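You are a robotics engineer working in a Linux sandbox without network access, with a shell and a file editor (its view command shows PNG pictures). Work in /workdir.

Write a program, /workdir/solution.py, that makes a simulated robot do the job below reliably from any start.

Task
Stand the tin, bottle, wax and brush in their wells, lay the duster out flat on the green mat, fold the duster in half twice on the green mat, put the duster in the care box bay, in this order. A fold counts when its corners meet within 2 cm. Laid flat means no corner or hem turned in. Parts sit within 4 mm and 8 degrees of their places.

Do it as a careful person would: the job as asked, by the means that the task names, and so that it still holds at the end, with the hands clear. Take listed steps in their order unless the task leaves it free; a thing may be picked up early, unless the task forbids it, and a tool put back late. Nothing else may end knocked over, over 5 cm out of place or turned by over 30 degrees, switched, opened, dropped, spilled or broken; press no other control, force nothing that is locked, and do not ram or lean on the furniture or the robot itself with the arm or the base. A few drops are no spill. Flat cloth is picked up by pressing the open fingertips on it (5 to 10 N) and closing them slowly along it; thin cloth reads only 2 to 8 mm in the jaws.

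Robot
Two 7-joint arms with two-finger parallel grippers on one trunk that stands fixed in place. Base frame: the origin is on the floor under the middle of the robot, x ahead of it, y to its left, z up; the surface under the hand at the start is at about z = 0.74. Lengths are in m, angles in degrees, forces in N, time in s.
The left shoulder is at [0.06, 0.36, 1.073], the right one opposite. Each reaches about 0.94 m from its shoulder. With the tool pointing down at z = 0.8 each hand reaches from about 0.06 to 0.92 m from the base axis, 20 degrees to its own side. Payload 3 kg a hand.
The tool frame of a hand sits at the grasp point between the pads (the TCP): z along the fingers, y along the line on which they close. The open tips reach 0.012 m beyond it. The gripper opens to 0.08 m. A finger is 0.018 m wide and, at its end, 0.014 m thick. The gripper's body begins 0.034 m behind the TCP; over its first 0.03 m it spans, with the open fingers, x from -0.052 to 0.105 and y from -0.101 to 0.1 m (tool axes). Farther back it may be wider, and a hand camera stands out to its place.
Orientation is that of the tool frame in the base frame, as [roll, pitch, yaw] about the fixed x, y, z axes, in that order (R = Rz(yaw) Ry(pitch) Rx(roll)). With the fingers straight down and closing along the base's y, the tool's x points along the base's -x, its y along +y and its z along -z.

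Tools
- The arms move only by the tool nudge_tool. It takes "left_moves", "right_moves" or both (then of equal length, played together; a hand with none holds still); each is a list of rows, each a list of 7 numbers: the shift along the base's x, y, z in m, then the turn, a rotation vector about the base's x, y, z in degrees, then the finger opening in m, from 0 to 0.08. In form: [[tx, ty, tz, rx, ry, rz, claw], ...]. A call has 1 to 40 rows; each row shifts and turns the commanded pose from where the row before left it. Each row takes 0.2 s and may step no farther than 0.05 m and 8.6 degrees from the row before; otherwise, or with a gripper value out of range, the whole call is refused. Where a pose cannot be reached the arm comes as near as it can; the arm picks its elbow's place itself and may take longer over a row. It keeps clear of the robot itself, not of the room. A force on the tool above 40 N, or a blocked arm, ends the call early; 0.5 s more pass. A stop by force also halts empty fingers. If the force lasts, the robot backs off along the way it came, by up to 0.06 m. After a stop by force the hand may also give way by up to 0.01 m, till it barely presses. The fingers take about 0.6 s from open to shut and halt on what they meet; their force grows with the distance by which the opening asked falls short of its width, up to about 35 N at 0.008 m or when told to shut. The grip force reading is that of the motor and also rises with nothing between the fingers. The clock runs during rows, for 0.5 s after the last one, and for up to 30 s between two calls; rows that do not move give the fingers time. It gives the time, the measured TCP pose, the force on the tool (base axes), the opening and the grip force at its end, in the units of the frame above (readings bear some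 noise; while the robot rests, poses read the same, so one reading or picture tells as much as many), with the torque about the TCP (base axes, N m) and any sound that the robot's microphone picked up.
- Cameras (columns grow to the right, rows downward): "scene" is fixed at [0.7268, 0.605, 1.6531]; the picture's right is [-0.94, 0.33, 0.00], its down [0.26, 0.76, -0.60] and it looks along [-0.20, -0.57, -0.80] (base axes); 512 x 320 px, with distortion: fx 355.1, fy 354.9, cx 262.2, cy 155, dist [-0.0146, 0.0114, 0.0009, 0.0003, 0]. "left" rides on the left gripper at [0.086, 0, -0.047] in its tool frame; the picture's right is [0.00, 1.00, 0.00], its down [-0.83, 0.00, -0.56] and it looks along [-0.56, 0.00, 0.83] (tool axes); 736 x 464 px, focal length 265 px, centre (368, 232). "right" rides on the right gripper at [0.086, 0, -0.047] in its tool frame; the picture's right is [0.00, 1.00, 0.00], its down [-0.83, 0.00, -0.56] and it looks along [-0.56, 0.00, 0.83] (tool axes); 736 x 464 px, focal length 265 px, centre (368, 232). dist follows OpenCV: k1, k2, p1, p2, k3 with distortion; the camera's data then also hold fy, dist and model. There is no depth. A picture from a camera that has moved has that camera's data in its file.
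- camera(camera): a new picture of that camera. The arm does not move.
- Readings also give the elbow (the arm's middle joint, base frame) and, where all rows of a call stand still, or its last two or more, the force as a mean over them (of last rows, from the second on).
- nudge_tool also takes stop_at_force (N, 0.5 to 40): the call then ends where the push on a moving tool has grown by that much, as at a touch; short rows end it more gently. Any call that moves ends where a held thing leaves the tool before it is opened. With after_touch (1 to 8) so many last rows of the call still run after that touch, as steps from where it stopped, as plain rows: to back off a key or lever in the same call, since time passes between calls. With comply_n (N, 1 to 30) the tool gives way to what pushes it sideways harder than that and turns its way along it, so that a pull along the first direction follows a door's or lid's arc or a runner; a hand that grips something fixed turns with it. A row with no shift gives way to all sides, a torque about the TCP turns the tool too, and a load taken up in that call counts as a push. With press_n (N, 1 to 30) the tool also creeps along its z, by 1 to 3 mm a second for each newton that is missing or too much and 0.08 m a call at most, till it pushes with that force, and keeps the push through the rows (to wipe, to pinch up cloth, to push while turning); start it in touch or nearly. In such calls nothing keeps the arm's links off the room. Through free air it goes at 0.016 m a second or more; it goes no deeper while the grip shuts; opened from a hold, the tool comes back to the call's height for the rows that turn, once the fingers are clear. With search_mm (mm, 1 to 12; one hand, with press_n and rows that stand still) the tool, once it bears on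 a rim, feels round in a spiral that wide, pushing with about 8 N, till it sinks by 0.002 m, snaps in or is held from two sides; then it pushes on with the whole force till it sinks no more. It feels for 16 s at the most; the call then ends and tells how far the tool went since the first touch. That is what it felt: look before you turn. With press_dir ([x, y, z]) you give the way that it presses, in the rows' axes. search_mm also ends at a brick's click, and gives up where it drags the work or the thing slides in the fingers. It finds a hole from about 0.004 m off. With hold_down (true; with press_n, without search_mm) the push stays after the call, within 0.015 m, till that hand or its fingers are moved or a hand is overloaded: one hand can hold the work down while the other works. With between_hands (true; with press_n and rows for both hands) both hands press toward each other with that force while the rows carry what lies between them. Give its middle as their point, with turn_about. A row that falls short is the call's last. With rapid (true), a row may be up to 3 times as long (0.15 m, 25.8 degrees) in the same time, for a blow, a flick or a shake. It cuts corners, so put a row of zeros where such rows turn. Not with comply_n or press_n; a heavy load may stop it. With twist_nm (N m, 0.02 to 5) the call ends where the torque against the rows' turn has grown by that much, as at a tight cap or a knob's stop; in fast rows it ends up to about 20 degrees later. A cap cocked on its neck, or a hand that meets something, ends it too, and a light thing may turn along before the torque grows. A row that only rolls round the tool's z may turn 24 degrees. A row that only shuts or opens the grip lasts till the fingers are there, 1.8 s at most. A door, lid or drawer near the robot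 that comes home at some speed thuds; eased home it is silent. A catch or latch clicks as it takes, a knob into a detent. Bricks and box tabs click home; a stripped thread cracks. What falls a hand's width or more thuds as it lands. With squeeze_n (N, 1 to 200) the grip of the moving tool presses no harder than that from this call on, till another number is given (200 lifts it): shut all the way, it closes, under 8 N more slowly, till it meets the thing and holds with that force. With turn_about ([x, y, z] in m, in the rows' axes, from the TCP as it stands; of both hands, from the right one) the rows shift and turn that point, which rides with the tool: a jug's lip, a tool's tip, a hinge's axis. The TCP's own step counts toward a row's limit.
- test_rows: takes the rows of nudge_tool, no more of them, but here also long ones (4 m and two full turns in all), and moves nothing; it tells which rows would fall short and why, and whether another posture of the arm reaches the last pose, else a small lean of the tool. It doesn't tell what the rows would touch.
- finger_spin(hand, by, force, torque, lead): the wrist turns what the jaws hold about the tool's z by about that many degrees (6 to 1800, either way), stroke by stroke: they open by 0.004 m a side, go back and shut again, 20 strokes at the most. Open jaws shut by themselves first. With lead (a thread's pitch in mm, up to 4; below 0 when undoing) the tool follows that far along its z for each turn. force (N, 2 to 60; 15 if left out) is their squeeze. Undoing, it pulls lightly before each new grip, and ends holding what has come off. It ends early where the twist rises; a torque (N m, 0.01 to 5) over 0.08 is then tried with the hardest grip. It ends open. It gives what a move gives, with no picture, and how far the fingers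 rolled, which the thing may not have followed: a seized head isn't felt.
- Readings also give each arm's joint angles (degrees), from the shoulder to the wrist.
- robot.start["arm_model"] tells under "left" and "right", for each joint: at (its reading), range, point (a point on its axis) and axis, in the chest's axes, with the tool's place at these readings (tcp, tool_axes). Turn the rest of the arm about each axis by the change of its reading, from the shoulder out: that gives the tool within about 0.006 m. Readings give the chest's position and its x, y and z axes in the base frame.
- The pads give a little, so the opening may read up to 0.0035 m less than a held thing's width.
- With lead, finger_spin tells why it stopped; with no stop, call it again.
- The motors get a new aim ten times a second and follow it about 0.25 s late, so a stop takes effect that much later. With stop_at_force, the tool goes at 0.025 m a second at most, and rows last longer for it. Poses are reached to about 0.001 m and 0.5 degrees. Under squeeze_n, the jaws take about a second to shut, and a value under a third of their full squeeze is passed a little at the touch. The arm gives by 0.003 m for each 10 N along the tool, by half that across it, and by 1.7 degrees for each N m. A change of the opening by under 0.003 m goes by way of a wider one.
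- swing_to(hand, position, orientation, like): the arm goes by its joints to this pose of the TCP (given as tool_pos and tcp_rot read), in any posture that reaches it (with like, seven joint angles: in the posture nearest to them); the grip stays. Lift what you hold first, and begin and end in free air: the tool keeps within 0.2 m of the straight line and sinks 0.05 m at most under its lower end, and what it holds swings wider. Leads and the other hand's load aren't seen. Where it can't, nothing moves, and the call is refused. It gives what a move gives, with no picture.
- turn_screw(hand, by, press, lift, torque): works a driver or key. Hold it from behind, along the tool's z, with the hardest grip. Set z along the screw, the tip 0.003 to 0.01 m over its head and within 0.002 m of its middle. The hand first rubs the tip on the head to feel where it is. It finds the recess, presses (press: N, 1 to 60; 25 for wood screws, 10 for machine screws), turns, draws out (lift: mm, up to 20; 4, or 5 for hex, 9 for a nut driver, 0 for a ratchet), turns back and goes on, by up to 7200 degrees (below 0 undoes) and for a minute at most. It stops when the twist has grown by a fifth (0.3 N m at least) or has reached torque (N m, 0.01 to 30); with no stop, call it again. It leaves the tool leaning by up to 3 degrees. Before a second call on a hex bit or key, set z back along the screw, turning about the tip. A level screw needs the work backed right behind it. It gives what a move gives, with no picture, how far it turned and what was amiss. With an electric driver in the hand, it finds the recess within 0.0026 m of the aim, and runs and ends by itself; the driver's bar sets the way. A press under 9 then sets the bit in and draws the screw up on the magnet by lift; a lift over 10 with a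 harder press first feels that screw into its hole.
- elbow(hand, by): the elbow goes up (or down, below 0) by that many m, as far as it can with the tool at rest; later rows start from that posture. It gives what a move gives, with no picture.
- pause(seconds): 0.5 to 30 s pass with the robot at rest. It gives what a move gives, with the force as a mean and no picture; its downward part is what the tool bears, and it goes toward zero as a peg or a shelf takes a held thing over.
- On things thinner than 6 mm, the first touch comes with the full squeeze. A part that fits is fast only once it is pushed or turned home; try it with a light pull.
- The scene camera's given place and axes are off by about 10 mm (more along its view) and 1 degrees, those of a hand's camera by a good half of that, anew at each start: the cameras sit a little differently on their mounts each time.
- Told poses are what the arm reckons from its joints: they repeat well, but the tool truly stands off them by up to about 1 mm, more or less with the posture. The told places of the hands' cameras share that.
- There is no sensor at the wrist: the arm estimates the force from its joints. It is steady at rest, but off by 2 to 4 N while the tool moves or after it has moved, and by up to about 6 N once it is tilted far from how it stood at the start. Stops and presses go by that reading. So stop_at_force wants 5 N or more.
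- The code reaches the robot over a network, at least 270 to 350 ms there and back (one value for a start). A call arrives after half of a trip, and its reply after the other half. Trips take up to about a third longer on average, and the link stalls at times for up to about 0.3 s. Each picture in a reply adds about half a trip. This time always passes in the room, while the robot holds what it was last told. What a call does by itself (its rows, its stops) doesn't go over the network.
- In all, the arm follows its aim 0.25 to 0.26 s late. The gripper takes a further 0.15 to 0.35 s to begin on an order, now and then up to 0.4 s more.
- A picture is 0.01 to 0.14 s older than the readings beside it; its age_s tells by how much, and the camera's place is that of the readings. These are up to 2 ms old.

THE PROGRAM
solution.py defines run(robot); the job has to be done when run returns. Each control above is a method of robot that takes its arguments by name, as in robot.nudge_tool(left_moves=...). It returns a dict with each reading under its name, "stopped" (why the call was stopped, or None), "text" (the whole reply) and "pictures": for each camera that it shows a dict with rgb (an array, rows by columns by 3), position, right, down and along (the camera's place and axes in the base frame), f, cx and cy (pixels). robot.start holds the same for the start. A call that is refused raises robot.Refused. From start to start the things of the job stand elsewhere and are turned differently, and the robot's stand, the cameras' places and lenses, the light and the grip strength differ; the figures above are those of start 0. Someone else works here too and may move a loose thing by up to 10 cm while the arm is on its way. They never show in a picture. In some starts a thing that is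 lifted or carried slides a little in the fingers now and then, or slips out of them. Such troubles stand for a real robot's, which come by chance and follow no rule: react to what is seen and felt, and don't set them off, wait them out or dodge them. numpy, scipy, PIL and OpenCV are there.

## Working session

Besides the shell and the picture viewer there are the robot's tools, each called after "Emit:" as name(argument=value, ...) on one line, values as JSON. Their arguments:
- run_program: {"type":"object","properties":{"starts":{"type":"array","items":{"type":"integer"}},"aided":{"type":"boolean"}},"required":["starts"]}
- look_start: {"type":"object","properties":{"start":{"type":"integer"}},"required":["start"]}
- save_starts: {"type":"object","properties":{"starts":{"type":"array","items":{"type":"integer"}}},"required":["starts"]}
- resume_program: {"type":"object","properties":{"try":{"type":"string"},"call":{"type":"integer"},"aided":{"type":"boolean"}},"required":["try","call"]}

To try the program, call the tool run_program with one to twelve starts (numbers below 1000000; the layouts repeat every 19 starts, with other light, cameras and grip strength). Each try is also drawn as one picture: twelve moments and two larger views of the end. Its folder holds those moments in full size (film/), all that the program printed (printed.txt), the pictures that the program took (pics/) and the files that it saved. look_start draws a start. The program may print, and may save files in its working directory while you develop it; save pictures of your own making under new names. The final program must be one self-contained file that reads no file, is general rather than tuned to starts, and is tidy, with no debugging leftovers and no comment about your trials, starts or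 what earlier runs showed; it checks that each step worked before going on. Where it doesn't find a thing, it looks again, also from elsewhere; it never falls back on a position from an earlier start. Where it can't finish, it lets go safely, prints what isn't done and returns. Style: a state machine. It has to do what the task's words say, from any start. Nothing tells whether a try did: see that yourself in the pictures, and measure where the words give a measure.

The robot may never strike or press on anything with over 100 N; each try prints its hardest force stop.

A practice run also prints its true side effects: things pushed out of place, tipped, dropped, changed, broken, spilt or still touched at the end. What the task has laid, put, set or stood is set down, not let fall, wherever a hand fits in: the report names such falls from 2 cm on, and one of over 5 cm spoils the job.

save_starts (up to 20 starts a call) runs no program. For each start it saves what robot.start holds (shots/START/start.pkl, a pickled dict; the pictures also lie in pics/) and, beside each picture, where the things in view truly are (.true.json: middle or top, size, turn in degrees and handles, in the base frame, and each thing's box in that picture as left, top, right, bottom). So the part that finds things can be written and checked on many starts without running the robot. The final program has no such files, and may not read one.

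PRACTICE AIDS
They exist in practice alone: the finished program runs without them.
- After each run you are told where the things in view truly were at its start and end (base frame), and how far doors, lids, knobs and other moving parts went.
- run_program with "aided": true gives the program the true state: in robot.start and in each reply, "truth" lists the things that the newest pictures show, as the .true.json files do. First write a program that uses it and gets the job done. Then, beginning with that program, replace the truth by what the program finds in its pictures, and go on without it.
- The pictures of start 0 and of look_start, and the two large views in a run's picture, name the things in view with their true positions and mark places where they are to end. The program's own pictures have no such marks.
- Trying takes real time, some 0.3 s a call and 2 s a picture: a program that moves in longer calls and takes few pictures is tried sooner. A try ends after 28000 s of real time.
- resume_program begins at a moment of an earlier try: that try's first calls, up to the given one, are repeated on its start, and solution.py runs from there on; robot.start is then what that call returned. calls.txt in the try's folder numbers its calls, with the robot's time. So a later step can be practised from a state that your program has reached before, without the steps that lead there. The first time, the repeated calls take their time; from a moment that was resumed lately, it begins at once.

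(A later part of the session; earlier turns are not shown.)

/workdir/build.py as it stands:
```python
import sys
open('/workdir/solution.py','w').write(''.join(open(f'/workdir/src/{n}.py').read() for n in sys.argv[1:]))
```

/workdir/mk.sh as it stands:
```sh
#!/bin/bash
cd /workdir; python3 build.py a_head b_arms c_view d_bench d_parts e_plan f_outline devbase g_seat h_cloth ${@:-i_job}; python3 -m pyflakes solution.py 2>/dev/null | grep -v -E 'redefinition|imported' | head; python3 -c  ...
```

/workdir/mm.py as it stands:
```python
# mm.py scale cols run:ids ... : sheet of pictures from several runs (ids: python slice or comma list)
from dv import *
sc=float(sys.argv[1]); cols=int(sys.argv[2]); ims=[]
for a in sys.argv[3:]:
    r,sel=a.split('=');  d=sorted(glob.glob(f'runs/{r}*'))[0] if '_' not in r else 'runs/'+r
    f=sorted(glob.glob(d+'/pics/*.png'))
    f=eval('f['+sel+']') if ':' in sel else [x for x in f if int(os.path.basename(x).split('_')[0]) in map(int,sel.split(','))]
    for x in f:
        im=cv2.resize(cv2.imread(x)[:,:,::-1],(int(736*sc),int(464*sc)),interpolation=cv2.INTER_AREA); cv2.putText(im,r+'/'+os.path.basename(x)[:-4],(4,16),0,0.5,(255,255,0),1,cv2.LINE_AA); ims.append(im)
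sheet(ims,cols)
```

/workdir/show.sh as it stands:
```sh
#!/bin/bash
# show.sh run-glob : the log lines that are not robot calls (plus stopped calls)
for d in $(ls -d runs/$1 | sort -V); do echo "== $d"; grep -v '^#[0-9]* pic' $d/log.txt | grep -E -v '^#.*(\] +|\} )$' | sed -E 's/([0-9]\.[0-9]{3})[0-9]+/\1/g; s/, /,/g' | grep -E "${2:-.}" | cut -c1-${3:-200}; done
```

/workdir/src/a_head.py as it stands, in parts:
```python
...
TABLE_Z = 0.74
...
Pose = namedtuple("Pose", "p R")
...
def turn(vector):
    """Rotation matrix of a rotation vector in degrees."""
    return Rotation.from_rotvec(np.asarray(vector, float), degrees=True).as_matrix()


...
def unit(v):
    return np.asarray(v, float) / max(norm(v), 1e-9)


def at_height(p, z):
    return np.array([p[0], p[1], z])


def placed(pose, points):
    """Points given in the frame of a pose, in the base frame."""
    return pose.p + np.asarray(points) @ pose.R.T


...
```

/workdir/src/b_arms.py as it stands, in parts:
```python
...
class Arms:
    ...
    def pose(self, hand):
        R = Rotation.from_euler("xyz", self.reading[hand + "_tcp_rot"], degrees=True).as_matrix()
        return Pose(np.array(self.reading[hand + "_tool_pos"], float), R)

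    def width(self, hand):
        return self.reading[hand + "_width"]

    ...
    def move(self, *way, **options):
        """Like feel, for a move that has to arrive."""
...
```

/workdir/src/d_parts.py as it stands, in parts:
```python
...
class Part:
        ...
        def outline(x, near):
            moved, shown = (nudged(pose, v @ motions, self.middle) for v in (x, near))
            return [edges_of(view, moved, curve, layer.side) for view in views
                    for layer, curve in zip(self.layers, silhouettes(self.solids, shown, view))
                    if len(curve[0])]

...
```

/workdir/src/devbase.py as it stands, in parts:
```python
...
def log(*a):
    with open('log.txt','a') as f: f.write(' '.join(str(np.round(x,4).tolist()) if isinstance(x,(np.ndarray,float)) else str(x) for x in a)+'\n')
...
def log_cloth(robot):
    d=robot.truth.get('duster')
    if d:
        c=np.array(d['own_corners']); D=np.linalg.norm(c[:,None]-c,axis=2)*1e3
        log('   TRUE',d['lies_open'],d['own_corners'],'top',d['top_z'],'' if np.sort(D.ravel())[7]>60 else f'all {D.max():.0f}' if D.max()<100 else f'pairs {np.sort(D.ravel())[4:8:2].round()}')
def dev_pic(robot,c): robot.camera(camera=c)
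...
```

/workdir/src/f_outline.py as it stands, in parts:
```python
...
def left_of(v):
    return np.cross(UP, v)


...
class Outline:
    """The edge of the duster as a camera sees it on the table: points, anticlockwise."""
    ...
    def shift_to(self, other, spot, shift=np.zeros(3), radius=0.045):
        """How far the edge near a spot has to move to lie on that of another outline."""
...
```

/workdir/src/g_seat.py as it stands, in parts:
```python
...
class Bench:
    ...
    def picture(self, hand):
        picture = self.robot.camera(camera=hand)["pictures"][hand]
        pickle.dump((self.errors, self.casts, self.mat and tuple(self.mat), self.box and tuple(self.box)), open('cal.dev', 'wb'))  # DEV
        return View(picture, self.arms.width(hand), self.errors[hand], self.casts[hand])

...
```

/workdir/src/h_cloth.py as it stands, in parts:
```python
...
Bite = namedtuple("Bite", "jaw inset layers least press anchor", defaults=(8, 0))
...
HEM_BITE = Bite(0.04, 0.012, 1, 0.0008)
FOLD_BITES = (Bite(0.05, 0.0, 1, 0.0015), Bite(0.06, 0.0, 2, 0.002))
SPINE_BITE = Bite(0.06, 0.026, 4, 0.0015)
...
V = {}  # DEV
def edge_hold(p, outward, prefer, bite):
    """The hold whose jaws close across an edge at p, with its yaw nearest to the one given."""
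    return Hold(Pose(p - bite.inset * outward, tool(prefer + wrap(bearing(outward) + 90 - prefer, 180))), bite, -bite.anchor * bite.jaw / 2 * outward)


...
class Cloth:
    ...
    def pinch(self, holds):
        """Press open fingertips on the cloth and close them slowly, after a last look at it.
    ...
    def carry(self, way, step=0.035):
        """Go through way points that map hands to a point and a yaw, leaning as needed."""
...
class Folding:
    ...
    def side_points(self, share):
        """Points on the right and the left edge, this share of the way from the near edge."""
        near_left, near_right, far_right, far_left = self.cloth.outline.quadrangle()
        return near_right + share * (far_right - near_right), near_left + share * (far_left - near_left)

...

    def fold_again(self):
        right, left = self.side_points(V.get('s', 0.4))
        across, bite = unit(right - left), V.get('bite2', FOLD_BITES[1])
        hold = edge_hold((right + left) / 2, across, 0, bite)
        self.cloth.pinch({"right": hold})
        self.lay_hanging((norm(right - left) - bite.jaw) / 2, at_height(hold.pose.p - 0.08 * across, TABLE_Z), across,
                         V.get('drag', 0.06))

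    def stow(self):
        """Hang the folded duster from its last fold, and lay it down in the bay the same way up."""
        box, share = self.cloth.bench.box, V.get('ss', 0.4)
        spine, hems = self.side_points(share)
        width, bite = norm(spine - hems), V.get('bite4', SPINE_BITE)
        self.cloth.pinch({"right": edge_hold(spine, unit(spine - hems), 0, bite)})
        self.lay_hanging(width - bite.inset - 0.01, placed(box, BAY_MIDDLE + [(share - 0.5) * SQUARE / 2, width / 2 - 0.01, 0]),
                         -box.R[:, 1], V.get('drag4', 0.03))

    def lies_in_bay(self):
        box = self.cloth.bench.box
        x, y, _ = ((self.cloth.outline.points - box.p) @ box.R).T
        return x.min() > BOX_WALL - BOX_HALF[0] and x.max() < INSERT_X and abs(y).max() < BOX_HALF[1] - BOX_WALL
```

Emit:
resume_program(try="025_start17", call=59, aided=true)

```text
start 17: the program ran to its end; ended at 231 s after 25 calls; force stops 0; side effects: none; picture: runs/030_start17/film.png
truly, at the start (base frame, m): dubbin tin middle [0.528, 0.32, 0.754], turned 103.0 degrees; oil bottle middle [0.617, 0.354, 0.779], turned 83.0 degrees; wax block middle [0.529, 0.245, 0.757], turned 122.0 degrees; horsehair brush middle [0.485, 0.165, 0.757], turned -151.0 degrees; duster middle [0.687, -0.172, 0.762], its own corners [[0.655, -0.062, 0.746], [0.669, -0.184, 0.741], [0.786, -0.202, 0.747], [0.617, -0.143, 0.741]], 19% lying open; green mat top [0.678, -0.13, 0.74], turned -90.0 degrees; care box bay top [0.691, 0.195, 0.746], turned -90.0 degrees; wooden care box middle [0.728, 0.195, 0.753], turned -90.0 degrees; order box lid flap middle [0.698, 0.537, 0.741], turned to 0.0 degrees (shut 90.0, open 0.0); order box right lid wing middle [0.589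, 0.638, 0.741], turned to 0.0 degrees (shut 90.0, open 0.0)
truly, at the end (base frame, m): dubbin tin middle [0.528, 0.32, 0.754], turned 103.0 degrees; oil bottle middle [0.617, 0.354, 0.779], turned 83.0 degrees; wax block middle [0.529, 0.245, 0.757], turned 122.0 degrees; horsehair brush middle [0.485, 0.165, 0.757], turned -151.0 degrees; duster middle [0.589, -0.127, 0.744], its own corners [[0.522, -0.009, 0.741], [0.523, -0.266, 0.741], [0.52, -0.266, 0.746], [0.522, 0.013, 0.754]], 50% lying open; green mat top [0.678, -0.13, 0.74], turned -90.0 degrees; care box bay top [0.691, 0.195, 0.746], turned -90.0 degrees; pocket panel middle [0.768, -0.445, 0.759], turned -90.0 degrees; flap panel middle [0.858, -0.445, 0.759], turned -90.0 degrees; panel rest middle [0.873, -0.445, 0.748], turned -90.0 degrees; ring tab middle [0.963, -0.367, 0.759], turned -90.0 degrees
truly, parts that move: order box lid flap turns from 90 (shut) to 0 (open) degrees: 0 at the start, 0 to 0 on the way, 0 at the end; order box right lid wing turns from 90 (shut) to 0 (open) degrees: 0 at the start, 0 to 0 on the way, 0 at the end
run='025_start17',exp='x2.py',cfg=[(0.04,0.007,3,6),(0.04,0.007,8,6)]
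```

Emit:
resume_program(try="025_start17", call=59, aided=true)

```text
start 17: the program ran to its end; ended at 231 s after 25 calls; force stops 0; side effects: none; picture: runs/031_start17/film.png
truly, at the start (base frame, m): dubbin tin middle [0.528, 0.32, 0.754], turned 103.0 degrees; oil bottle middle [0.617, 0.354, 0.779], turned 83.0 degrees; wax block middle [0.529, 0.245, 0.757], turned 122.0 degrees; horsehair brush middle [0.485, 0.165, 0.757], turned -151.0 degrees; duster middle [0.687, -0.172, 0.762], its own corners [[0.655, -0.062, 0.746], [0.669, -0.184, 0.741], [0.786, -0.202, 0.747], [0.617, -0.143, 0.741]], 19% lying open; green mat top [0.678, -0.13, 0.74], turned -90.0 degrees; care box bay top [0.691, 0.195, 0.746], turned -90.0 degrees; wooden care box middle [0.728, 0.195, 0.753], turned -90.0 degrees; order box lid flap middle [0.698, 0.537, 0.741], turned to 0.0 degrees (shut 90.0, open 0.0); order box right lid wing middle [0.589, 0.638, 0.741], turned to 0.0 degrees (shut 90.0, open 0.0)
truly, at the end (base frame, m): dubbin tin middle [0.528, 0.32, 0.754], turned 103.0 degrees; oil bottle middle [0.617, 0.354, 0.779], turned 83.0 degrees; wax block middle [0.529, 0.245, 0.757], turned 122.0 degrees; horsehair brush middle [0.485, 0.165, 0.757], turned -151.0 degrees; duster middle [0.588, -0.133, 0.743], its own corners [[0.52, -0.005, 0.741], [0.52, -0.28, 0.741], [0.527, -0.265, 0.759], [0.52, 0.001, 0.765]], 50% lying open; green mat top [0.678, -0.13, 0.74], turned -90.0 degrees; care box bay top [0.691, 0.195, 0.746], turned -90.0 degrees; pocket panel middle [0.768, -0.445, 0.759], turned -90.0 degrees; flap panel middle [0.858, -0.445, 0.759], turned -90.0 degrees; panel rest middle [0.873, -0.445, 0.748], turned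 -90.0 degrees; ring tab middle [0.963, -0.367, 0.759], turned -90.0 degrees
truly, parts that move: order box lid flap turns from 90 (shut) to 0 (open) degrees: 0 at the start, 0 to 0 on the way, 0 at the end; order box right lid wing turns from 90 (shut) to 0 (open) degrees: 0 at the start, 0 to 0 on the way, 0 at the end
run='025_start17',exp='x2.py',cfg=[(0.04,0.007,0,8),(0.04,0.007,16,5)]
```

```bash
cd /workdir; ./show.sh '03[01]_*' 'STEP|TRUE|stopped' 220; python3 mm.py 0.5 5 030_start17=-10: 031_start17=-10:
```

```text
== runs/030_start17
   TRUE 0.51 [[0.527,0.017,0.741],[0.525,-0.276,0.741],[0.524,-0.281,0.744],[0.525,0.013,0.745]] top 0.752 pairs [6. 6.]
STEP pressed J0.04 g0.007 lean3 press6 anchor1 w 40.0 z 13.6 [[1,0,0],[0,0,0],[0,0,0],[0,-1,3]]
STEP closed w 3.1 z 14.1 [[1,-31,0],[-3,6,0],[-4,6,0],[1,-26,24]]
STEP lifted w 3.1 z 50.8 [[0,-33,37],[-3,6,0],[-4,6,1],[0,-28,60]]
STEP released w 30.1 z 70.7 [[-4,-26,0],[-3,6,0],[-4,6,1],[-3,0,10]]
STEP pressed J0.04 g0.007 lean8 press6 anchor1 w 39.9 z 16.7 [[0,0,0],[0,0,0],[0,0,0],[0,0,0]]
STEP closed w 2.0 z 19.6 [[0,0,0],[2,18,0],[0,26,3],[0,0,-1]]
STEP lifted w 1.7 z 57.1 [[0,0,0],[2,5,0],[0,26,41],[0,0,-1]]
STEP released w 29.7 z 77.2 [[0,0,0],[1,4,0],[0,9,1],[0,0,-1]]
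== runs/031_start17
   TRUE 0.51 [[0.527,0.017,0.741],[0.525,-0.276,0.741],[0.524,-0.281,0.744],[0.525,0.013,0.745]] top 0.752 pairs [6. 6.]
STEP pressed J0.04 g0.007 lean0 press8 anchor1 w 40.2 z 14.3 [[0,0,0],[0,0,0],[0,0,0],[0,0,2]]
STEP closed w 3.1 z 14.5 [[0,-30,0],[-4,8,0],[-5,8,1],[1,-26,22]]
STEP lifted w 3.1 z 50.1 [[-1,-33,35],[-4,8,0],[-5,8,1],[0,-28,57]]
STEP released w 30.1 z 70.1 [[-7,-22,0],[-4,8,0],[-5,8,1],[-5,-16,17]]
STEP pressed J0.04 g0.007 lean16 press5 anchor1 w 39.8 z 21.0 [[0,0,0],[0,0,0],[0,0,0],[0,0,0]]
STEP closed w 1.4 z 16.2 [[0,0,0],[-1,12,0],[0,27,-2],[0,0,0]]
STEP lifted w 1.2 z 54.2 [[0,0,0],[-1,0,0],[14,40,20],[0,1,1]]
STEP released w 30.3 z 74.2 [[0,0,0],[-1,-12,0],[8,8,14],[0,5,1]]
```

View /workdir/v/m.png

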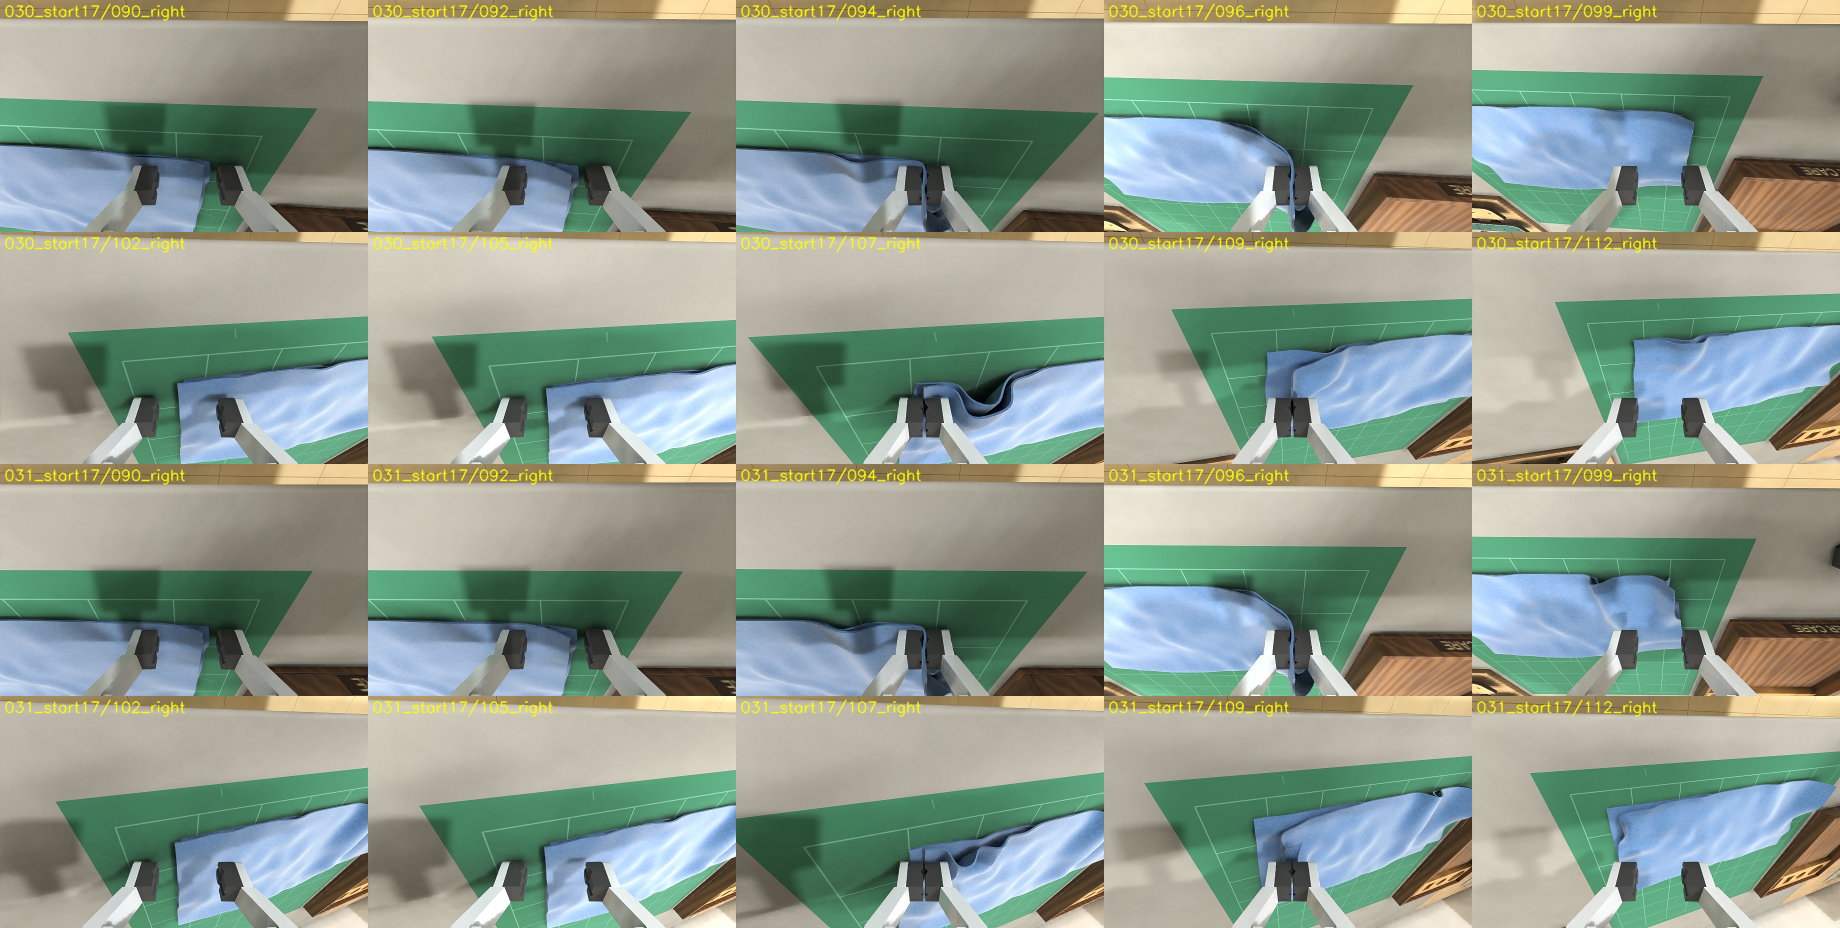

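```bash
cd /workdir; sed -n '/^class Folding/,$p' src/old_h_cloth3.py; python3 folds.py '020_*,021_*,023_*,024_*' | grep -v '^==' | head -40
```

```text
class Folding:
    """Folds the flat duster away from the robot, then from right to left, and stows it."""

    def __init__(self, cloth):
        self.cloth, self.arms = cloth, cloth.arms

    def lies_folded(self, folds):
        """Whether the outline is that of the duster with so many neat folds."""
        outline = self.cloth.outline
        ring = outline.quadrangle()
        sides = np.linalg.norm(ring - np.roll(ring, -1, 0), axis=1)
        wanted = SQUARE / np.array([(1, 1), (1, 2), (2, 2)][folds] * 2)
        log('sides', folds, (sides - wanted) * 1000, outline.area / np.prod(wanted[:2]))  # DEV
        if folds == 0:
            corners = [c for c in outline.corners() if is_square(c) and c.blunt < 0.005]
            return len(corners) == 4 and abs(sides - wanted).max() < 0.012 and outline.area > 0.955 * SQUARE ** 2
        return abs(sides - wanted).max() < 0.02 and abs(outline.area / np.prod(wanted[:2]) - 1) < 0.12

    def lies_on_mat(self):
        mat = self.cloth.bench.mat
        return abs((self.cloth.outline.points - mat.p) @ mat.R)[:, :2].max() < MAT_HALF

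    def first_fold(self):
        """The holds for the first fold, their targets, and the way out from the held edge."""
        near_left, near_right, far_right, far_left = self.cloth.outline.quadrangle()
        near, far = unit(near_left - near_right), unit(far_left - far_right)
        return ({h: edge_hold(p - SIDE[h] * IN_FROM_CORNER * near, left_of(near), -90 * SIDE[h], HEM_BITE)
                 for h, p in zip(HANDS, (near_left, near_right))},
                {h: p - SIDE[h] * IN_FROM_CORNER * far for h, p in zip(HANDS, (far_left, far_right))},
                left_of(near))

    def side_points(self, share):
        """Points on the right and the left edge, this share of the way from the near edge."""
        near_left, near_right, far_right, far_left = self.cloth.outline.quadrangle()
        return near_right + share * (far_right - near_right), near_left + share * (far_left - near_left)

    def fold(self, holds, targets, outward):
        """Pinch an edge, and take it over in a low arch to its targets on the opposite edge."""
        cloth, arms = self.cloth, self.arms
        cloth.pinch(holds)
        starts = {h: arms.pose(h).p for h in holds}
        bite = holds["right"].bite
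        slides = dict.fromkeys(holds, 0.3 * bite.jaw * outward)

        def arch(*shares):
            """The pinch has drawn the duster along, and has gathered as much again in the jaws."""
            gathered = {h: bite.inset + slides[h] @ outward + V.get('extra', 0.007) for h in holds}
            spans = {h: targets[h] + slides[h] + gathered[h] * outward - starts[h] for h in holds}
            return [{h: (at_height(starts[h] + (s + (1 - np.cos(np.pi * s)) / 2) / 2 * spans[h],
                                   TOUCH_Z + 0.004 + 0.012 * s + 0.085 * np.sin(np.pi * s)),
                         yaw_of(holds[h].pose)) for h in holds} for s in shares]

        try:
            cloth.carry(arch(0.15, 0.25), 0.025)
        except Setback:
            arms.move({h: at_height(starts[h] - 0.01 * outward, LAY_Z) for h in holds}, step=0.025)
            cloth.let_go(outward, bite.layers)
            raise
        cloth.carry(arch(0.375, 0.5, 0.6), 0.025)
        for hand in holds:
            close = Outline(cloth.bench.picture(hand), targets[hand], 0.14)
            shift, misfit = cloth.outline.shift_to(close, targets[hand], slides[hand], 0.09 / len(holds))
            log('slide', hand, shift * 1000, misfit * 1000, arms.width(hand) * 1000); log_cloth(cloth.bench.robot)  # DEV
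            if misfit < 0.003:
                slides[hand] = shift
        cloth.carry(arch(0.75, 0.875, 1), 0.025)
        cloth.let_go(-outward, 2 * bite.layers)

    def lay_hanging(self, length, foot, ahead, drag):
        """Lift the duster by its last fold, and lay it down with its hems at the foot."""
        cloth, start = self.cloth, self.arms.pose("right")
        yaw = yaw_of(start) + wrap(bearing(ahead) + 90 - yaw_of(start), 180)
        foot = foot - drag * ahead
        top = TABLE_Z + RIM_Z * (foot[2] > TABLE_Z) + length + 0.04
        cloth.carry([{"right": (at_height(start.p, top), yaw_of(start))}], 0.025)
        dev_pic(cloth.bench.robot, 'scene'); log('hanging', self.arms.width('right') * 1000); log_cloth(cloth.bench.robot)  # DEV
        cloth.carry([{"right": (at_height(foot, top), yaw)}] + [
            {"right": (foot + (length + drag) * (1 - s) * ahead + (0.016 + length * s ** V.get('pow', 0.8)) * UP, yaw)}
            for s in np.linspace(1, 0, 7)], 0.025)
        log('laid'); log_cloth(cloth.bench.robot)  # DEV
        cloth.let_go()

    def fold_at_middle(self):
        """Pinch both layers across their middle, so that the two halves hang together."""
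        right, left = self.side_points(V.get('s', 0.5))
        across, bite = unit(right - left), V.get('bite2', MIDDLE_BITE)
        hold = edge_hold((right + left) / 2, across, 0, bite)
        self.cloth.pinch({"right": hold})
        self.lay_hanging((norm(right - left) - bite.jaw) / 2, at_height(hold.pose.p - 0.08 * across, TABLE_Z), across,
                         V.get('drag', 0.06))

    def stow(self):
        """Hang the folded duster from its last fold, and lay it down in the bay the same way up."""
        box, share = self.cloth.bench.box, V.get('ss', 0.5)
        spine, hems = self.side_points(share)
        width, bite = norm(spine - hems), V.get('bite4', SPINE_BITE)
        self.cloth.pinch({"right": edge_hold(spine, unit(spine - hems), 0, bite)})
        self.lay_hanging(width - bite.inset - 0.01, placed(box, BAY_MIDDLE + [(share - 0.5) * SQUARE / 2, width / 2 - 0.01, 0]),
                         -box.R[:, 1], V.get('drag4', 0.03))

    def lies_in_bay(self):
        box = self.cloth.bench.box
        x, y, _ = ((self.cloth.outline.points - box.p) @ box.R).T
        return x.min() > BOX_WALL - BOX_HALF[0] and x.max() < INSERT_X and abs(y).max() < BOX_HALF[1] - BOX_WALL
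  flat z [1, 18, 7, 11]
  fold1 outl 4 [-3, 2, 2] 10 [-9, 4, 1] top 17 [0.0, 0.0]
  fold2 outl 3D 71 xy 71 [[5, 3, 12], [7, -3, 12], [-7, -56, 23], [-5, 15, 26]] top 39 [0.0]
  stow  outl 3D 50 xy 50 [[2, -8, 12], [-2, -22, 13], [7, 8, 12], [-7, 28, 8]] top 37 None
  fold2 outl 3D 34 xy 32 [[-3, 2, 28], [-18, -5, 11], [10, 11, 1], [3, -2, 1]] top 39 None
  stow  outl 3D 37 xy 37 [[5, -3, 28], [-7, 4, 24], [22, 5, 7], [-6, -19, 7]] top 41 None
  flat z [13, 17, 1, 1]
  flat z [2, 9, 1, 1]
```

```bash
cd /workdir; for d in runs/020_*; do grep -l 'fold2' $d/log.txt; done; python3 mm.py 0.6 4 020_start17=-8:
```

```text
runs/020_start17/log.txt
```

View /workdir/v/m.png

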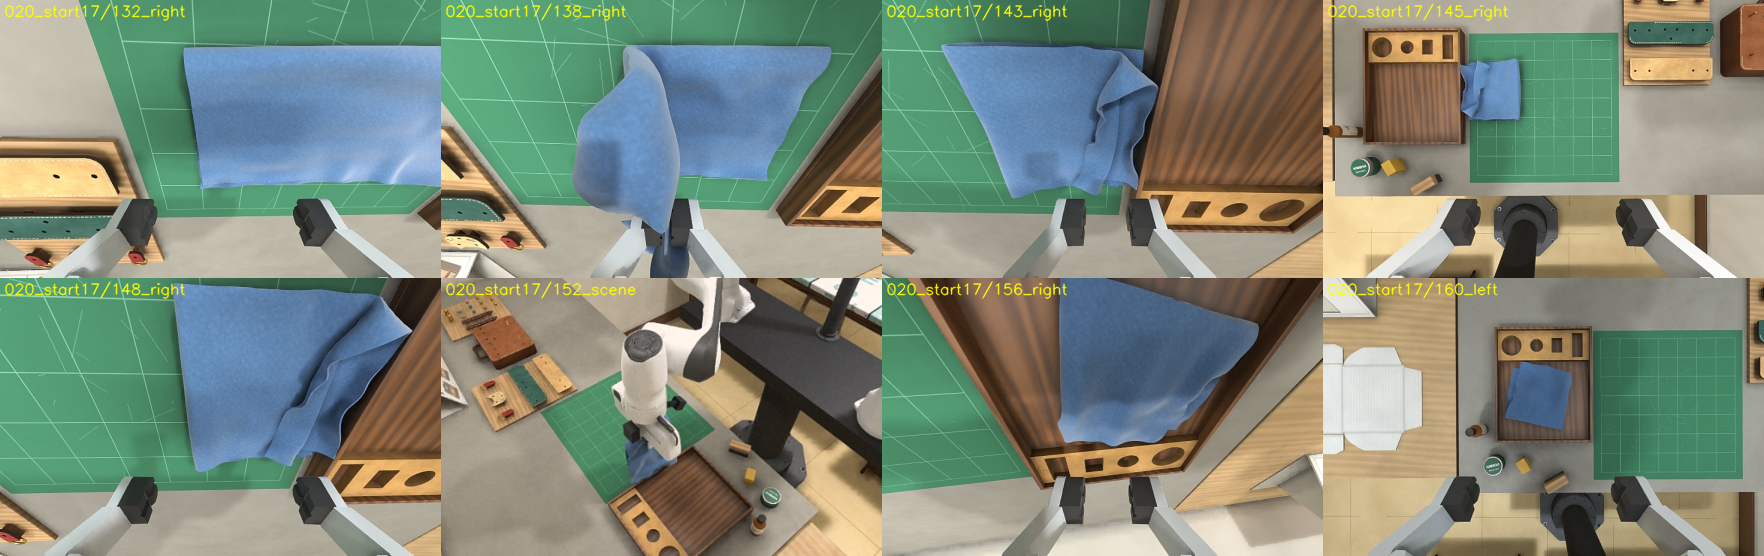

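```bash
cd /workdir; python3 - <<'E'
s=open('src/h_cloth.py').read()
a=s.index('    def fold_again(self):'); b=s.index('    def stow(self):')
s=s[:a]+'''    def fold_again(self):
        """Scoop up both layers of the left end, and take them over to the right one."""
        cloth, arms = self.cloth, self.arms
        right, left = self.side_points(V.get('s', 0.35))
        across, bite = unit(right - left), V.get('bite2', FOLD_BITES[1])
        hold = edge_hold(left, -across, 0, bite)
        cloth.pinch({"right": hold._replace(pose=Pose(hold.pose.p, turn(-V.get('tip', 2) * left_of(across)) @ hold.pose.R))})
        start = placed(arms.pose("right"), (0, 0, 0.012))
        end = right - (bite.inset + bite.jaw / 2 - V.get('bias2', 0.005)) * across

        def tips_at(p, lean):
            R = turn(lean * left_of(across)) @ hold.pose.R
            return {"right": Pose(p - 0.012 * R[:, 2], R)}

        def arch(s):
            p = start + (s + (1 - np.cos(np.pi * s)) / 2) / 2 * (end - start) + V.get('over', 0) * max(0, np.sin(2 * np.pi * (s - 0.5))) * (s > 0.5) * across
            return tips_at(at_height(p, TABLE_Z + 0.004 + V.get('endz', 0.01) * s + V.get('arch', 0.08) * np.sin(np.pi * s)), V.get('lean', 25) * min(1, 1.5 * s))

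        cloth.carry([arch(s) for s in np.linspace(0, 0.6, 7)[1:]], 0.025)
        dev_pic(cloth.bench.robot, 'right'); log('hanging', [arms.width('right') * 1000]); log_cloth(cloth.bench.robot)  # DEV
        cloth.carry([arch(s) for s in np.linspace(0.6, 1, 6)[1:]], 0.025)
        dev_pic(cloth.bench.robot, 'right'); log('laid'); log_cloth(cloth.bench.robot)  # DEV
        cloth.holds = {}
        arms.move({**tips_at(at_height(end + V.get('o1', 0.012) * across, TABLE_Z + 0.004 + V.get('endz', 0.01) + V.get('z1', 0.006)), V.get('lean', 25)), "right_jaw": V.get('open2', 0.02), "rows": 4})
        dev_pic(cloth.bench.robot, 'right'); log('opened'); log_cloth(cloth.bench.robot)  # DEV
        arms.move(tips_at(at_height(end + V.get('sw', 0.06) * across, TABLE_Z + 0.004 + V.get('endz', 0.01) + V.get('z2', 0.01)), V.get('lean', 25)),
                  tips_at(at_height(end + 0.06 * across, 0.83), 0), step=0.015)
        dev_pic(cloth.bench.robot, 'right')  # DEV

'''+s[b:]
s=s.replace("Bite(0.06, 0.0, 2, 0.002))","Bite(0.04, 0.013, 2, 0.002, 8, 1.2))")
open('src/h_cloth.py','w').write(s)
E
./mk.sh; cat > queue.txt <<'E'
run='025_start17',folds=1,once=1,nostow=1,s=0.35
run='025_start17',folds=1,once=1,nostow=1,s=0.5,arch=0.06,over=0.02,bite2=Bite(0.034,0.01,2,0.002,8,1.2)
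E
```

```text
(no output)
```

Emit:
resume_program(try="025_start17", call=59, aided=true)

```text
start 17: the program ran to its end; ended at 219 s after 18 calls; force stops 0; side effects: none; picture: runs/032_start17/film.png
truly, at the start (base frame, m): dubbin tin middle [0.528, 0.32, 0.754], turned 103.0 degrees; oil bottle middle [0.617, 0.354, 0.779], turned 83.0 degrees; wax block middle [0.529, 0.245, 0.757], turned 122.0 degrees; horsehair brush middle [0.485, 0.165, 0.757], turned -151.0 degrees; duster middle [0.687, -0.172, 0.762], its own corners [[0.655, -0.062, 0.746], [0.669, -0.184, 0.741], [0.786, -0.202, 0.747], [0.617, -0.143, 0.741]], 19% lying open; green mat top [0.678, -0.13, 0.74], turned -90.0 degrees; care box bay top [0.691, 0.195, 0.746], turned -90.0 degrees; wooden care box middle [0.728, 0.195, 0.753], turned -90.0 degrees; order box lid flap middle [0.698, 0.537, 0.741], turned to 0.0 degrees (shut 90.0, open 0.0); order box right lid wing middle [0.589, 0.638, 0.741], turned to 0.0 degrees (shut 90.0, open 0.0)
truly, at the end (base frame, m): dubbin tin middle [0.528, 0.32, 0.754], turned 103.0 degrees; oil bottle middle [0.617, 0.354, 0.779], turned 83.0 degrees; wax block middle [0.529, 0.245, 0.757], turned 122.0 degrees; horsehair brush middle [0.485, 0.165, 0.757], turned -151.0 degrees; duster middle [0.588, -0.207, 0.747], its own corners [[0.532, -0.285, 0.754], [0.524, -0.273, 0.741], [0.523, -0.279, 0.743], [0.528, -0.289, 0.75]], 25% lying open; green mat top [0.678, -0.13, 0.74], turned -90.0 degrees; care box bay top [0.691, 0.195, 0.746], turned -90.0 degrees
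truly, parts that move: order box lid flap turns from 90 (shut) to 0 (open) degrees: 0 at the start, 0 to 0 on the way, 0 at the end; order box right lid wing turns from 90 (shut) to 0 (open) degrees: 0 at the start, 0 to 0 on the way, 0 at the end; order box lid turns from 90 (shut) to 0 (open) degrees: 0 at the start, 0 to 0 on the way, 0 at the end
run='025_start17',folds=1,once=1,nostow=1,s=0.35
```

Emit:
resume_program(try="025_start17", call=59, aided=true)

```text
start 17: the program ran to its end; ended at 220 s after 18 calls; force stops 0; side effects: none; picture: runs/033_start17/film.png
truly, at the start (base frame, m): dubbin tin middle [0.528, 0.32, 0.754], turned 103.0 degrees; oil bottle middle [0.617, 0.354, 0.779], turned 83.0 degrees; wax block middle [0.529, 0.245, 0.757], turned 122.0 degrees; horsehair brush middle [0.485, 0.165, 0.757], turned -151.0 degrees; duster middle [0.687, -0.172, 0.762], its own corners [[0.655, -0.062, 0.746], [0.669, -0.184, 0.741], [0.786, -0.202, 0.747], [0.617, -0.143, 0.741]], 19% lying open; green mat top [0.678, -0.13, 0.74], turned -90.0 degrees; care box bay top [0.691, 0.195, 0.746], turned -90.0 degrees; wooden care box middle [0.728, 0.195, 0.753], turned -90.0 degrees; order box lid flap middle [0.698, 0.537, 0.741], turned to 0.0 degrees (shut 90.0, open 0.0); order box right lid wing middle [0.589, 0.638, 0.741], turned to 0.0 degrees (shut 90.0, open 0.0)
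truly, at the end (base frame, m): dubbin tin middle [0.528, 0.32, 0.754], turned 103.0 degrees; oil bottle middle [0.617, 0.354, 0.779], turned 83.0 degrees; wax block middle [0.529, 0.245, 0.757], turned 122.0 degrees; horsehair brush middle [0.485, 0.165, 0.757], turned -151.0 degrees; duster middle [0.592, -0.217, 0.745], its own corners [[0.535, -0.288, 0.755], [0.524, -0.274, 0.741], [0.523, -0.279, 0.742], [0.534, -0.306, 0.745]], 28% lying open; green mat top [0.678, -0.13, 0.74], turned -90.0 degrees; care box bay top [0.691, 0.195, 0.746], turned -90.0 degrees
truly, parts that move: order box lid flap turns from 90 (shut) to 0 (open) degrees: 0 at the start, 0 to 0 on the way, 0 at the end; order box right lid wing turns from 90 (shut) to 0 (open) degrees: 0 at the start, 0 to 0 on the way, 0 at the end
run='025_start17',folds=1,once=1,nostow=1,s=0.5,arch=0.06,over=0.02,bite2=Bite(0.034,0.01,2,0.002,8,1.2)
```

```bash
cd /workdir; python3 folds.py '032_*,033_*' pinched,hanging,laid,opened; python3 mm.py 0.5 5 032_start17=-5: 033_start17=-5:
```

```text
== runs/032_start17 run='025_start17',folds=1,once=1,nostow=1,s=0.35
  fold2 pinc 3D 281 xy 281 [[9, 139, 5], [-5, -137, 1], [-6, -142, 5], [5, 137, 18]] top 19 [8.7]
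  fold2 hang 3D 156 xy 129 [[10, 64, 90], [-4, -59, 1], [-5, -64, 5], [5, 59, 101]] top 108 [8.9]
  fold2 laid 3D 50 xy 47 [[12, 23, 22], [-5, -15, 1], [-6, -20, 5], [5, 15, 34]] top 37 [8.9]
  fold2 open 3D 21 xy 17 [[6, -3, 15], [-2, 9, 1], [-3, 3, 3], [3, -7, 13]] top 38 [8.9]
  fold2 outl 3D 19 xy 16 [[6, -3, 14], [-2, 9, 1], [-3, 3, 3], [2, -7, 10]] top 36 [8.9]
== runs/033_start17 run='025_start17',folds=1,once=1,nostow=1,s=0.5,arch=0.06,over=0.02,bite2=Bite(0.034,0.01,2,0.002,8,1.2)
  fold2 pinc 3D 291 xy 291 [[15, 149, 10], [-13, -136, 1], [-15, -140, 4], [12, 136, 31]] top 31 [2.9]
  fold2 hang 3D 145 xy 123 [[23, 62, 81], [-7, -52, 1], [-9, -57, 5], [8, 53, 79]] top 90 [2.8]
  fold2 laid 3D 61 xy 52 [[23, 20, 35], [-12, -14, 1], [-13, -19, 3], [11, 14, 35]] top 43 [2.8]
  fold2 open 3D 38 xy 34 [[7, -4, 19], [-6, 9, 1], [-7, 4, 3], [10, -21, 18]] top 31 [2.8]
  fold2 outl 3D 34 xy 34 [[6, -5, 15], [-5, 9, 1], [-6, 4, 2], [5, -23, 5]] top 22 [2.8]
```

View /workdir/v/m.png

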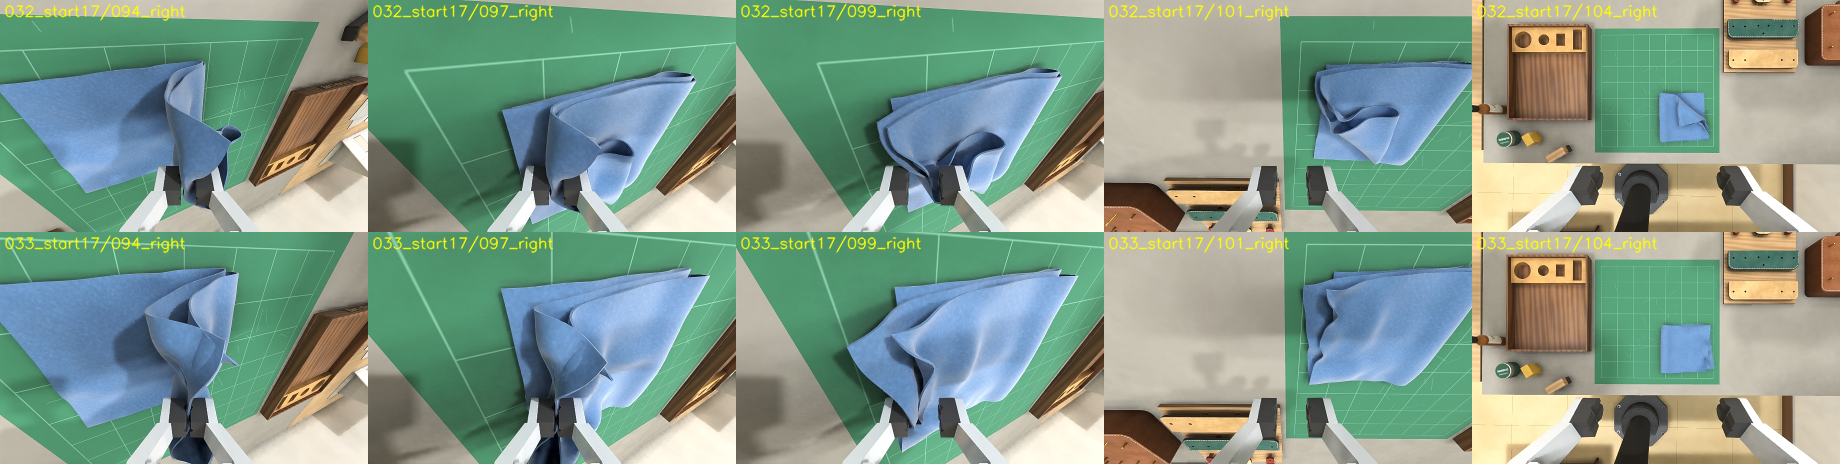

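```bash
cd /workdir; python3 - <<'E'
s=open('src/h_cloth.py').read()
s=s.replace("V.get('lean', 25) * min(1, 1.5 * s))","np.interp(s, (0, 0.15, 0.5, 0.7, 1), (0, 0.2 * V.get('peak', 20), V.get('peak', 20), V.get('peak', 20), V.get('lean', 25))))")
s=s.replace("""        cloth.carry([arch(s) for s in np.linspace(0.6, 1, 6)[1:]], 0.025)
""","""        close = Outline(cloth.bench.picture("right"), right, 0.14)
        shift, misfit = cloth.outline.shift_to(close, self.side_points(0)[0], radius=0.06)
        log('slide', shift * 1000, misfit * 1000); log_cloth(cloth.bench.robot)  # DEV
        end = end + shift * (misfit < 0.003)
        cloth.carry([arch(s) for s in np.linspace(0.6, 1, 6)[1:]], 0.025)
""")
s=s.replace("        dev_pic(cloth.bench.robot, 'right'); log('hanging', [arms.width('right') * 1000]); log_cloth(cloth.bench.robot)  # DEV\n","        log('hanging', [arms.width('right') * 1000]); log_cloth(cloth.bench.robot)  # DEV\n")
open('src/h_cloth.py','w').write(s)
E
./mk.sh; cat > queue.txt <<'E'
run='025_start17',folds=1,once=1,nostow=1,s=0.44,peak=50,lean=38,endz=0.03,arch=0.06,bias2=-0.003,z1=0,z2=0
run='025_start17',folds=1,once=1,nostow=1,s=0.44,peak=25,lean=25,endz=0.01,arch=0.045,bias2=0,z1=0,z2=0
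run='025_start17',folds=1,once=1,nostow=1,s=0.5,peak=55,lean=38,endz=0.03,arch=0.08,bias2=-0.003,z1=0,z2=0
E
```

```text
(no output)
```

Emit:
resume_program(try="025_start17", call=59, aided=true)

```text
start 17: the program ran to its end; ended at 220 s after 18 calls; force stops 0; side effects: none; picture: runs/034_start17/film.png
truly, at the start (base frame, m): dubbin tin middle [0.528, 0.32, 0.754], turned 103.0 degrees; oil bottle middle [0.617, 0.354, 0.779], turned 83.0 degrees; wax block middle [0.529, 0.245, 0.757], turned 122.0 degrees; horsehair brush middle [0.485, 0.165, 0.757], turned -151.0 degrees; duster middle [0.687, -0.172, 0.762], its own corners [[0.655, -0.062, 0.746], [0.669, -0.184, 0.741], [0.786, -0.202, 0.747], [0.617, -0.143, 0.741]], 19% lying open; green mat top [0.678, -0.13, 0.74], turned -90.0 degrees; care box bay top [0.691, 0.195, 0.746], turned -90.0 degrees; wooden care box middle [0.728, 0.195, 0.753], turned -90.0 degrees; order box lid flap middle [0.698, 0.537, 0.741], turned to 0.0 degrees (shut 90.0, open 0.0); order box right lid wing middle [0.589, 0.638, 0.741], turned to 0.0 degrees (shut 90.0, open 0.0)
truly, at the end (base frame, m): dubbin tin middle [0.528, 0.32, 0.754], turned 103.0 degrees; oil bottle middle [0.617, 0.354, 0.779], turned 83.0 degrees; wax block middle [0.529, 0.245, 0.757], turned 122.0 degrees; horsehair brush middle [0.485, 0.165, 0.757], turned -151.0 degrees; duster middle [0.593, -0.209, 0.744], its own corners [[0.536, -0.281, 0.751], [0.524, -0.274, 0.741], [0.523, -0.279, 0.743], [0.529, -0.285, 0.744]], 27% lying open; green mat top [0.678, -0.13, 0.74], turned -90.0 degrees; care box bay top [0.691, 0.195, 0.746], turned -90.0 degrees
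truly, parts that move: order box lid flap turns from 90 (shut) to 0 (open) degrees: 0 at the start, 0 to 0 on the way, 0 at the end; order box right lid wing turns from 90 (shut) to 0 (open) degrees: 0 at the start, 0 to 0 on the way, 0 at the end; order box right back ear turns from 90 (shut) to 0 (open) degrees: 0 at the start, 0 to 0 on the way, 0 at the end; order box lid turns from 90 (shut) to 0 (open) degrees: 0 at the start, 0 to 0 on the way, 0 at the end; order box right side turns from 90 (shut) to 0 (open) degrees: 0 at the start, 0 to 0 on the way, 0 at the end
run='025_start17',folds=1,once=1,nostow=1,s=0.44,peak=50,lean=38,endz=0.03,arch=0.06,bias2=-0.003,z1=0,z2=0
```

Emit:
resume_program(try="025_start17", call=59, aided=true)

```text
start 17: the program ran to its end; ended at 220 s after 18 calls; force stops 0; side effects: none; picture: runs/035_start17/film.png
truly, at the start (base frame, m): dubbin tin middle [0.528, 0.32, 0.754], turned 103.0 degrees; oil bottle middle [0.617, 0.354, 0.779], turned 83.0 degrees; wax block middle [0.529, 0.245, 0.757], turned 122.0 degrees; horsehair brush middle [0.485, 0.165, 0.757], turned -151.0 degrees; duster middle [0.687, -0.172, 0.762], its own corners [[0.655, -0.062, 0.746], [0.669, -0.184, 0.741], [0.786, -0.202, 0.747], [0.617, -0.143, 0.741]], 19% lying open; green mat top [0.678, -0.13, 0.74], turned -90.0 degrees; care box bay top [0.691, 0.195, 0.746], turned -90.0 degrees; wooden care box middle [0.728, 0.195, 0.753], turned -90.0 degrees; order box lid flap middle [0.698, 0.537, 0.741], turned to 0.0 degrees (shut 90.0, open 0.0); order box right lid wing middle [0.589, 0.638, 0.741], turned to 0.0 degrees (shut 90.0, open 0.0)
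truly, at the end (base frame, m): dubbin tin middle [0.528, 0.32, 0.754], turned 103.0 degrees; oil bottle middle [0.617, 0.354, 0.779], turned 83.0 degrees; wax block middle [0.529, 0.245, 0.757], turned 122.0 degrees; horsehair brush middle [0.485, 0.165, 0.757], turned -151.0 degrees; duster middle [0.593, -0.21, 0.744], its own corners [[0.531, -0.279, 0.755], [0.524, -0.274, 0.741], [0.523, -0.28, 0.743], [0.527, -0.285, 0.745]], 27% lying open; green mat top [0.678, -0.13, 0.74], turned -90.0 degrees; care box bay top [0.691, 0.195, 0.746], turned -90.0 degrees
truly, parts that move: order box lid flap turns from 90 (shut) to 0 (open) degrees: 0 at the start, 0 to 0 on the way, 0 at the end; order box right lid wing turns from 90 (shut) to 0 (open) degrees: 0 at the start, 0 to 0 on the way, 0 at the end; order box lid turns from 90 (shut) to 0 (open) degrees: 0 at the start, 0 to 0 on the way, 0 at the end
run='025_start17',folds=1,once=1,nostow=1,s=0.44,peak=25,lean=25,endz=0.01,arch=0.045,bias2=0,z1=0,z2=0
```

Emit:
resume_program(try="025_start17", call=59, aided=true)

```text
start 17: the program ran to its end; ended at 220 s after 18 calls; force stops 0; side effects: none; picture: runs/036_start17/film.png
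truly, at the start (base frame, m): dubbin tin middle [0.528, 0.32, 0.754], turned 103.0 degrees; oil bottle middle [0.617, 0.354, 0.779], turned 83.0 degrees; wax block middle [0.529, 0.245, 0.757], turned 122.0 degrees; horsehair brush middle [0.485, 0.165, 0.757], turned -151.0 degrees; duster middle [0.687, -0.172, 0.762], its own corners [[0.655, -0.062, 0.746], [0.669, -0.184, 0.741], [0.786, -0.202, 0.747], [0.617, -0.143, 0.741]], 19% lying open; green mat top [0.678, -0.13, 0.74], turned -90.0 degrees; care box bay top [0.691, 0.195, 0.746], turned -90.0 degrees; wooden care box middle [0.728, 0.195, 0.753], turned -90.0 degrees; order box lid flap middle [0.698, 0.537, 0.741], turned to 0.0 degrees (shut 90.0, open 0.0); order box right lid wing middle [0.589, 0.638, 0.741], turned to 0.0 degrees (shut 90.0, open 0.0)
truly, at the end (base frame, m): dubbin tin middle [0.528, 0.32, 0.754], turned 103.0 degrees; oil bottle middle [0.617, 0.354, 0.779], turned 83.0 degrees; wax block middle [0.529, 0.245, 0.757], turned 122.0 degrees; horsehair brush middle [0.485, 0.165, 0.757], turned -151.0 degrees; duster middle [0.593, -0.21, 0.744], its own corners [[0.537, -0.279, 0.759], [0.525, -0.274, 0.741], [0.523, -0.279, 0.743], [0.53, -0.286, 0.744]], 27% lying open; green mat top [0.678, -0.13, 0.74], turned -90.0 degrees; care box bay top [0.691, 0.195, 0.746], turned -90.0 degrees
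truly, parts that move: order box lid flap turns from 90 (shut) to 0 (open) degrees: 0 at the start, 0 to 0 on the way, 0 at the end; order box right lid wing turns from 90 (shut) to 0 (open) degrees: 0 at the start, 0 to 0 on the way, 0 at the end; order box right back ear turns from 90 (shut) to 0 (open) degrees: 0 at the start, 0 to 0 on the way, 0 at the end; order box lid turns from 90 (shut) to 0 (open) degrees: 0 at the start, 0 to 0 on the way, 0 at the end; order box right side turns from 90 (shut) to 0 (open) degrees: 0 at the start, 0 to 0 on the way, 0 at the end
run='025_start17',folds=1,once=1,nostow=1,s=0.5,peak=55,lean=38,endz=0.03,arch=0.08,bias2=-0.003,z1=0,z2=0
```

```bash
cd /workdir; python3 folds.py '034_*,035_*,036_*' pinched,hanging,laid,opened;  ./show.sh '03[4-6]_*' 'slide'; python3 mm.py 0.5 5 034_start17=-5: 035_start17=-5: 036_start17=-5:
```

```text
== runs/034_start17 run='025_start17',folds=1,once=1,nostow=1,s=0.44,peak=50,lean=38,endz=0.03,arch=0.06,bias2=-0.003,z1=0,z2=0
  fold2 pinc 3D 287 xy 287 [[14, 142, 15], [-6, -139, 1], [-8, -144, 4], [6, 139, 19]] top 28 [10.4]
  fold2 hang 3D 155 xy 128 [[10, 62, 92], [-3, -60, 1], [-5, -65, 4], [4, 60, 92]] top 94 [10.2]
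  fold2 laid 3D 66 xy 46 [[9, 20, 52], [-5, -19, 1], [-7, -24, 4], [4, 19, 52]] top 54 [10.2]
  fold2 open 3D 29 xy 15 [[10, 2, 27], [-3, 4, 1], [-5, -2, 5], [4, -4, 23]] top 36 [10.2]
  fold2 outl 3D 17 xy 14 [[10, -1, 11], [-2, 6, 1], [-3, 1, 3], [3, -5, 4]] top 21 [10.2]
== runs/035_start17 run='025_start17',folds=1,once=1,nostow=1,s=0.44,peak=25,lean=25,endz=0.01,arch=0.045,bias2=0,z1=0,z2=0
  fold2 pinc 3D 286 xy 286 [[12, 144, 4], [-6, -136, 1], [-8, -142, 5], [6, 136, 25]] top 25 [5.2]
  fold2 hang 3D 151 xy 142 [[16, 73, 58], [-5, -62, 1], [-7, -68, 5], [6, 63, 71]] top 74 [4.3]
  fold2 laid 3D 64 xy 62 [[13, 34, 21], [-6, -19, 1], [-8, -25, 5], [6, 19, 39]] top 47 [4.3]
  fold2 open 3D 22 xy 11 [[6, 2, 21], [-2, 5, 1], [-3, -2, 4], [2, -5, 14]] top 23 [4.3]
  fold2 outl 3D 16 xy 11 [[5, 1, 15], [-2, 6, 1], [-3, -1, 3], [1, -5, 5]] top 19 [4.3]
== runs/036_start17 run='025_start17',folds=1,once=1,nostow=1,s=0.5,peak=55,lean=38,endz=0.03,arch=0.08,bias2=-0.003,z1=0,z2=0
  fold2 pinc 3D 285 xy 284 [[19, 143, 27], [-7, -135, 1], [-9, -140, 4], [8, 135, 34]] top 34 [8.4]
  fold2 hang 3D 156 xy 132 [[12, 81, 87], [-5, -46, 1], [-7, -51, 4], [6, 46, 77]] top 120 [8.5]
  fold2 laid 3D 66 xy 56 [[15, 45, 40], [-4, -2, 1], [-6, -7, 5], [4, 2, 36]] top 50 [8.5]
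  fold2 open 3D 34 xy 18 [[10, 7, 32], [-4, 3, 1], [-6, -3, 5], [4, -6, 18]] top 32 [8.5]
  fold2 outl 3D 22 xy 14 [[9, 0, 19], [-3, 5, 1], [-5, 0, 3], [2, -7, 4]] top 21 [8.5]
== runs/034_start17
slide [-1.146,66.227,0.0] 3.374
== runs/035_start17
slide [0.481,33.491,0.0] 3.447
== runs/036_start17
slide [-1.269,79.549,0.0] 3.253
```

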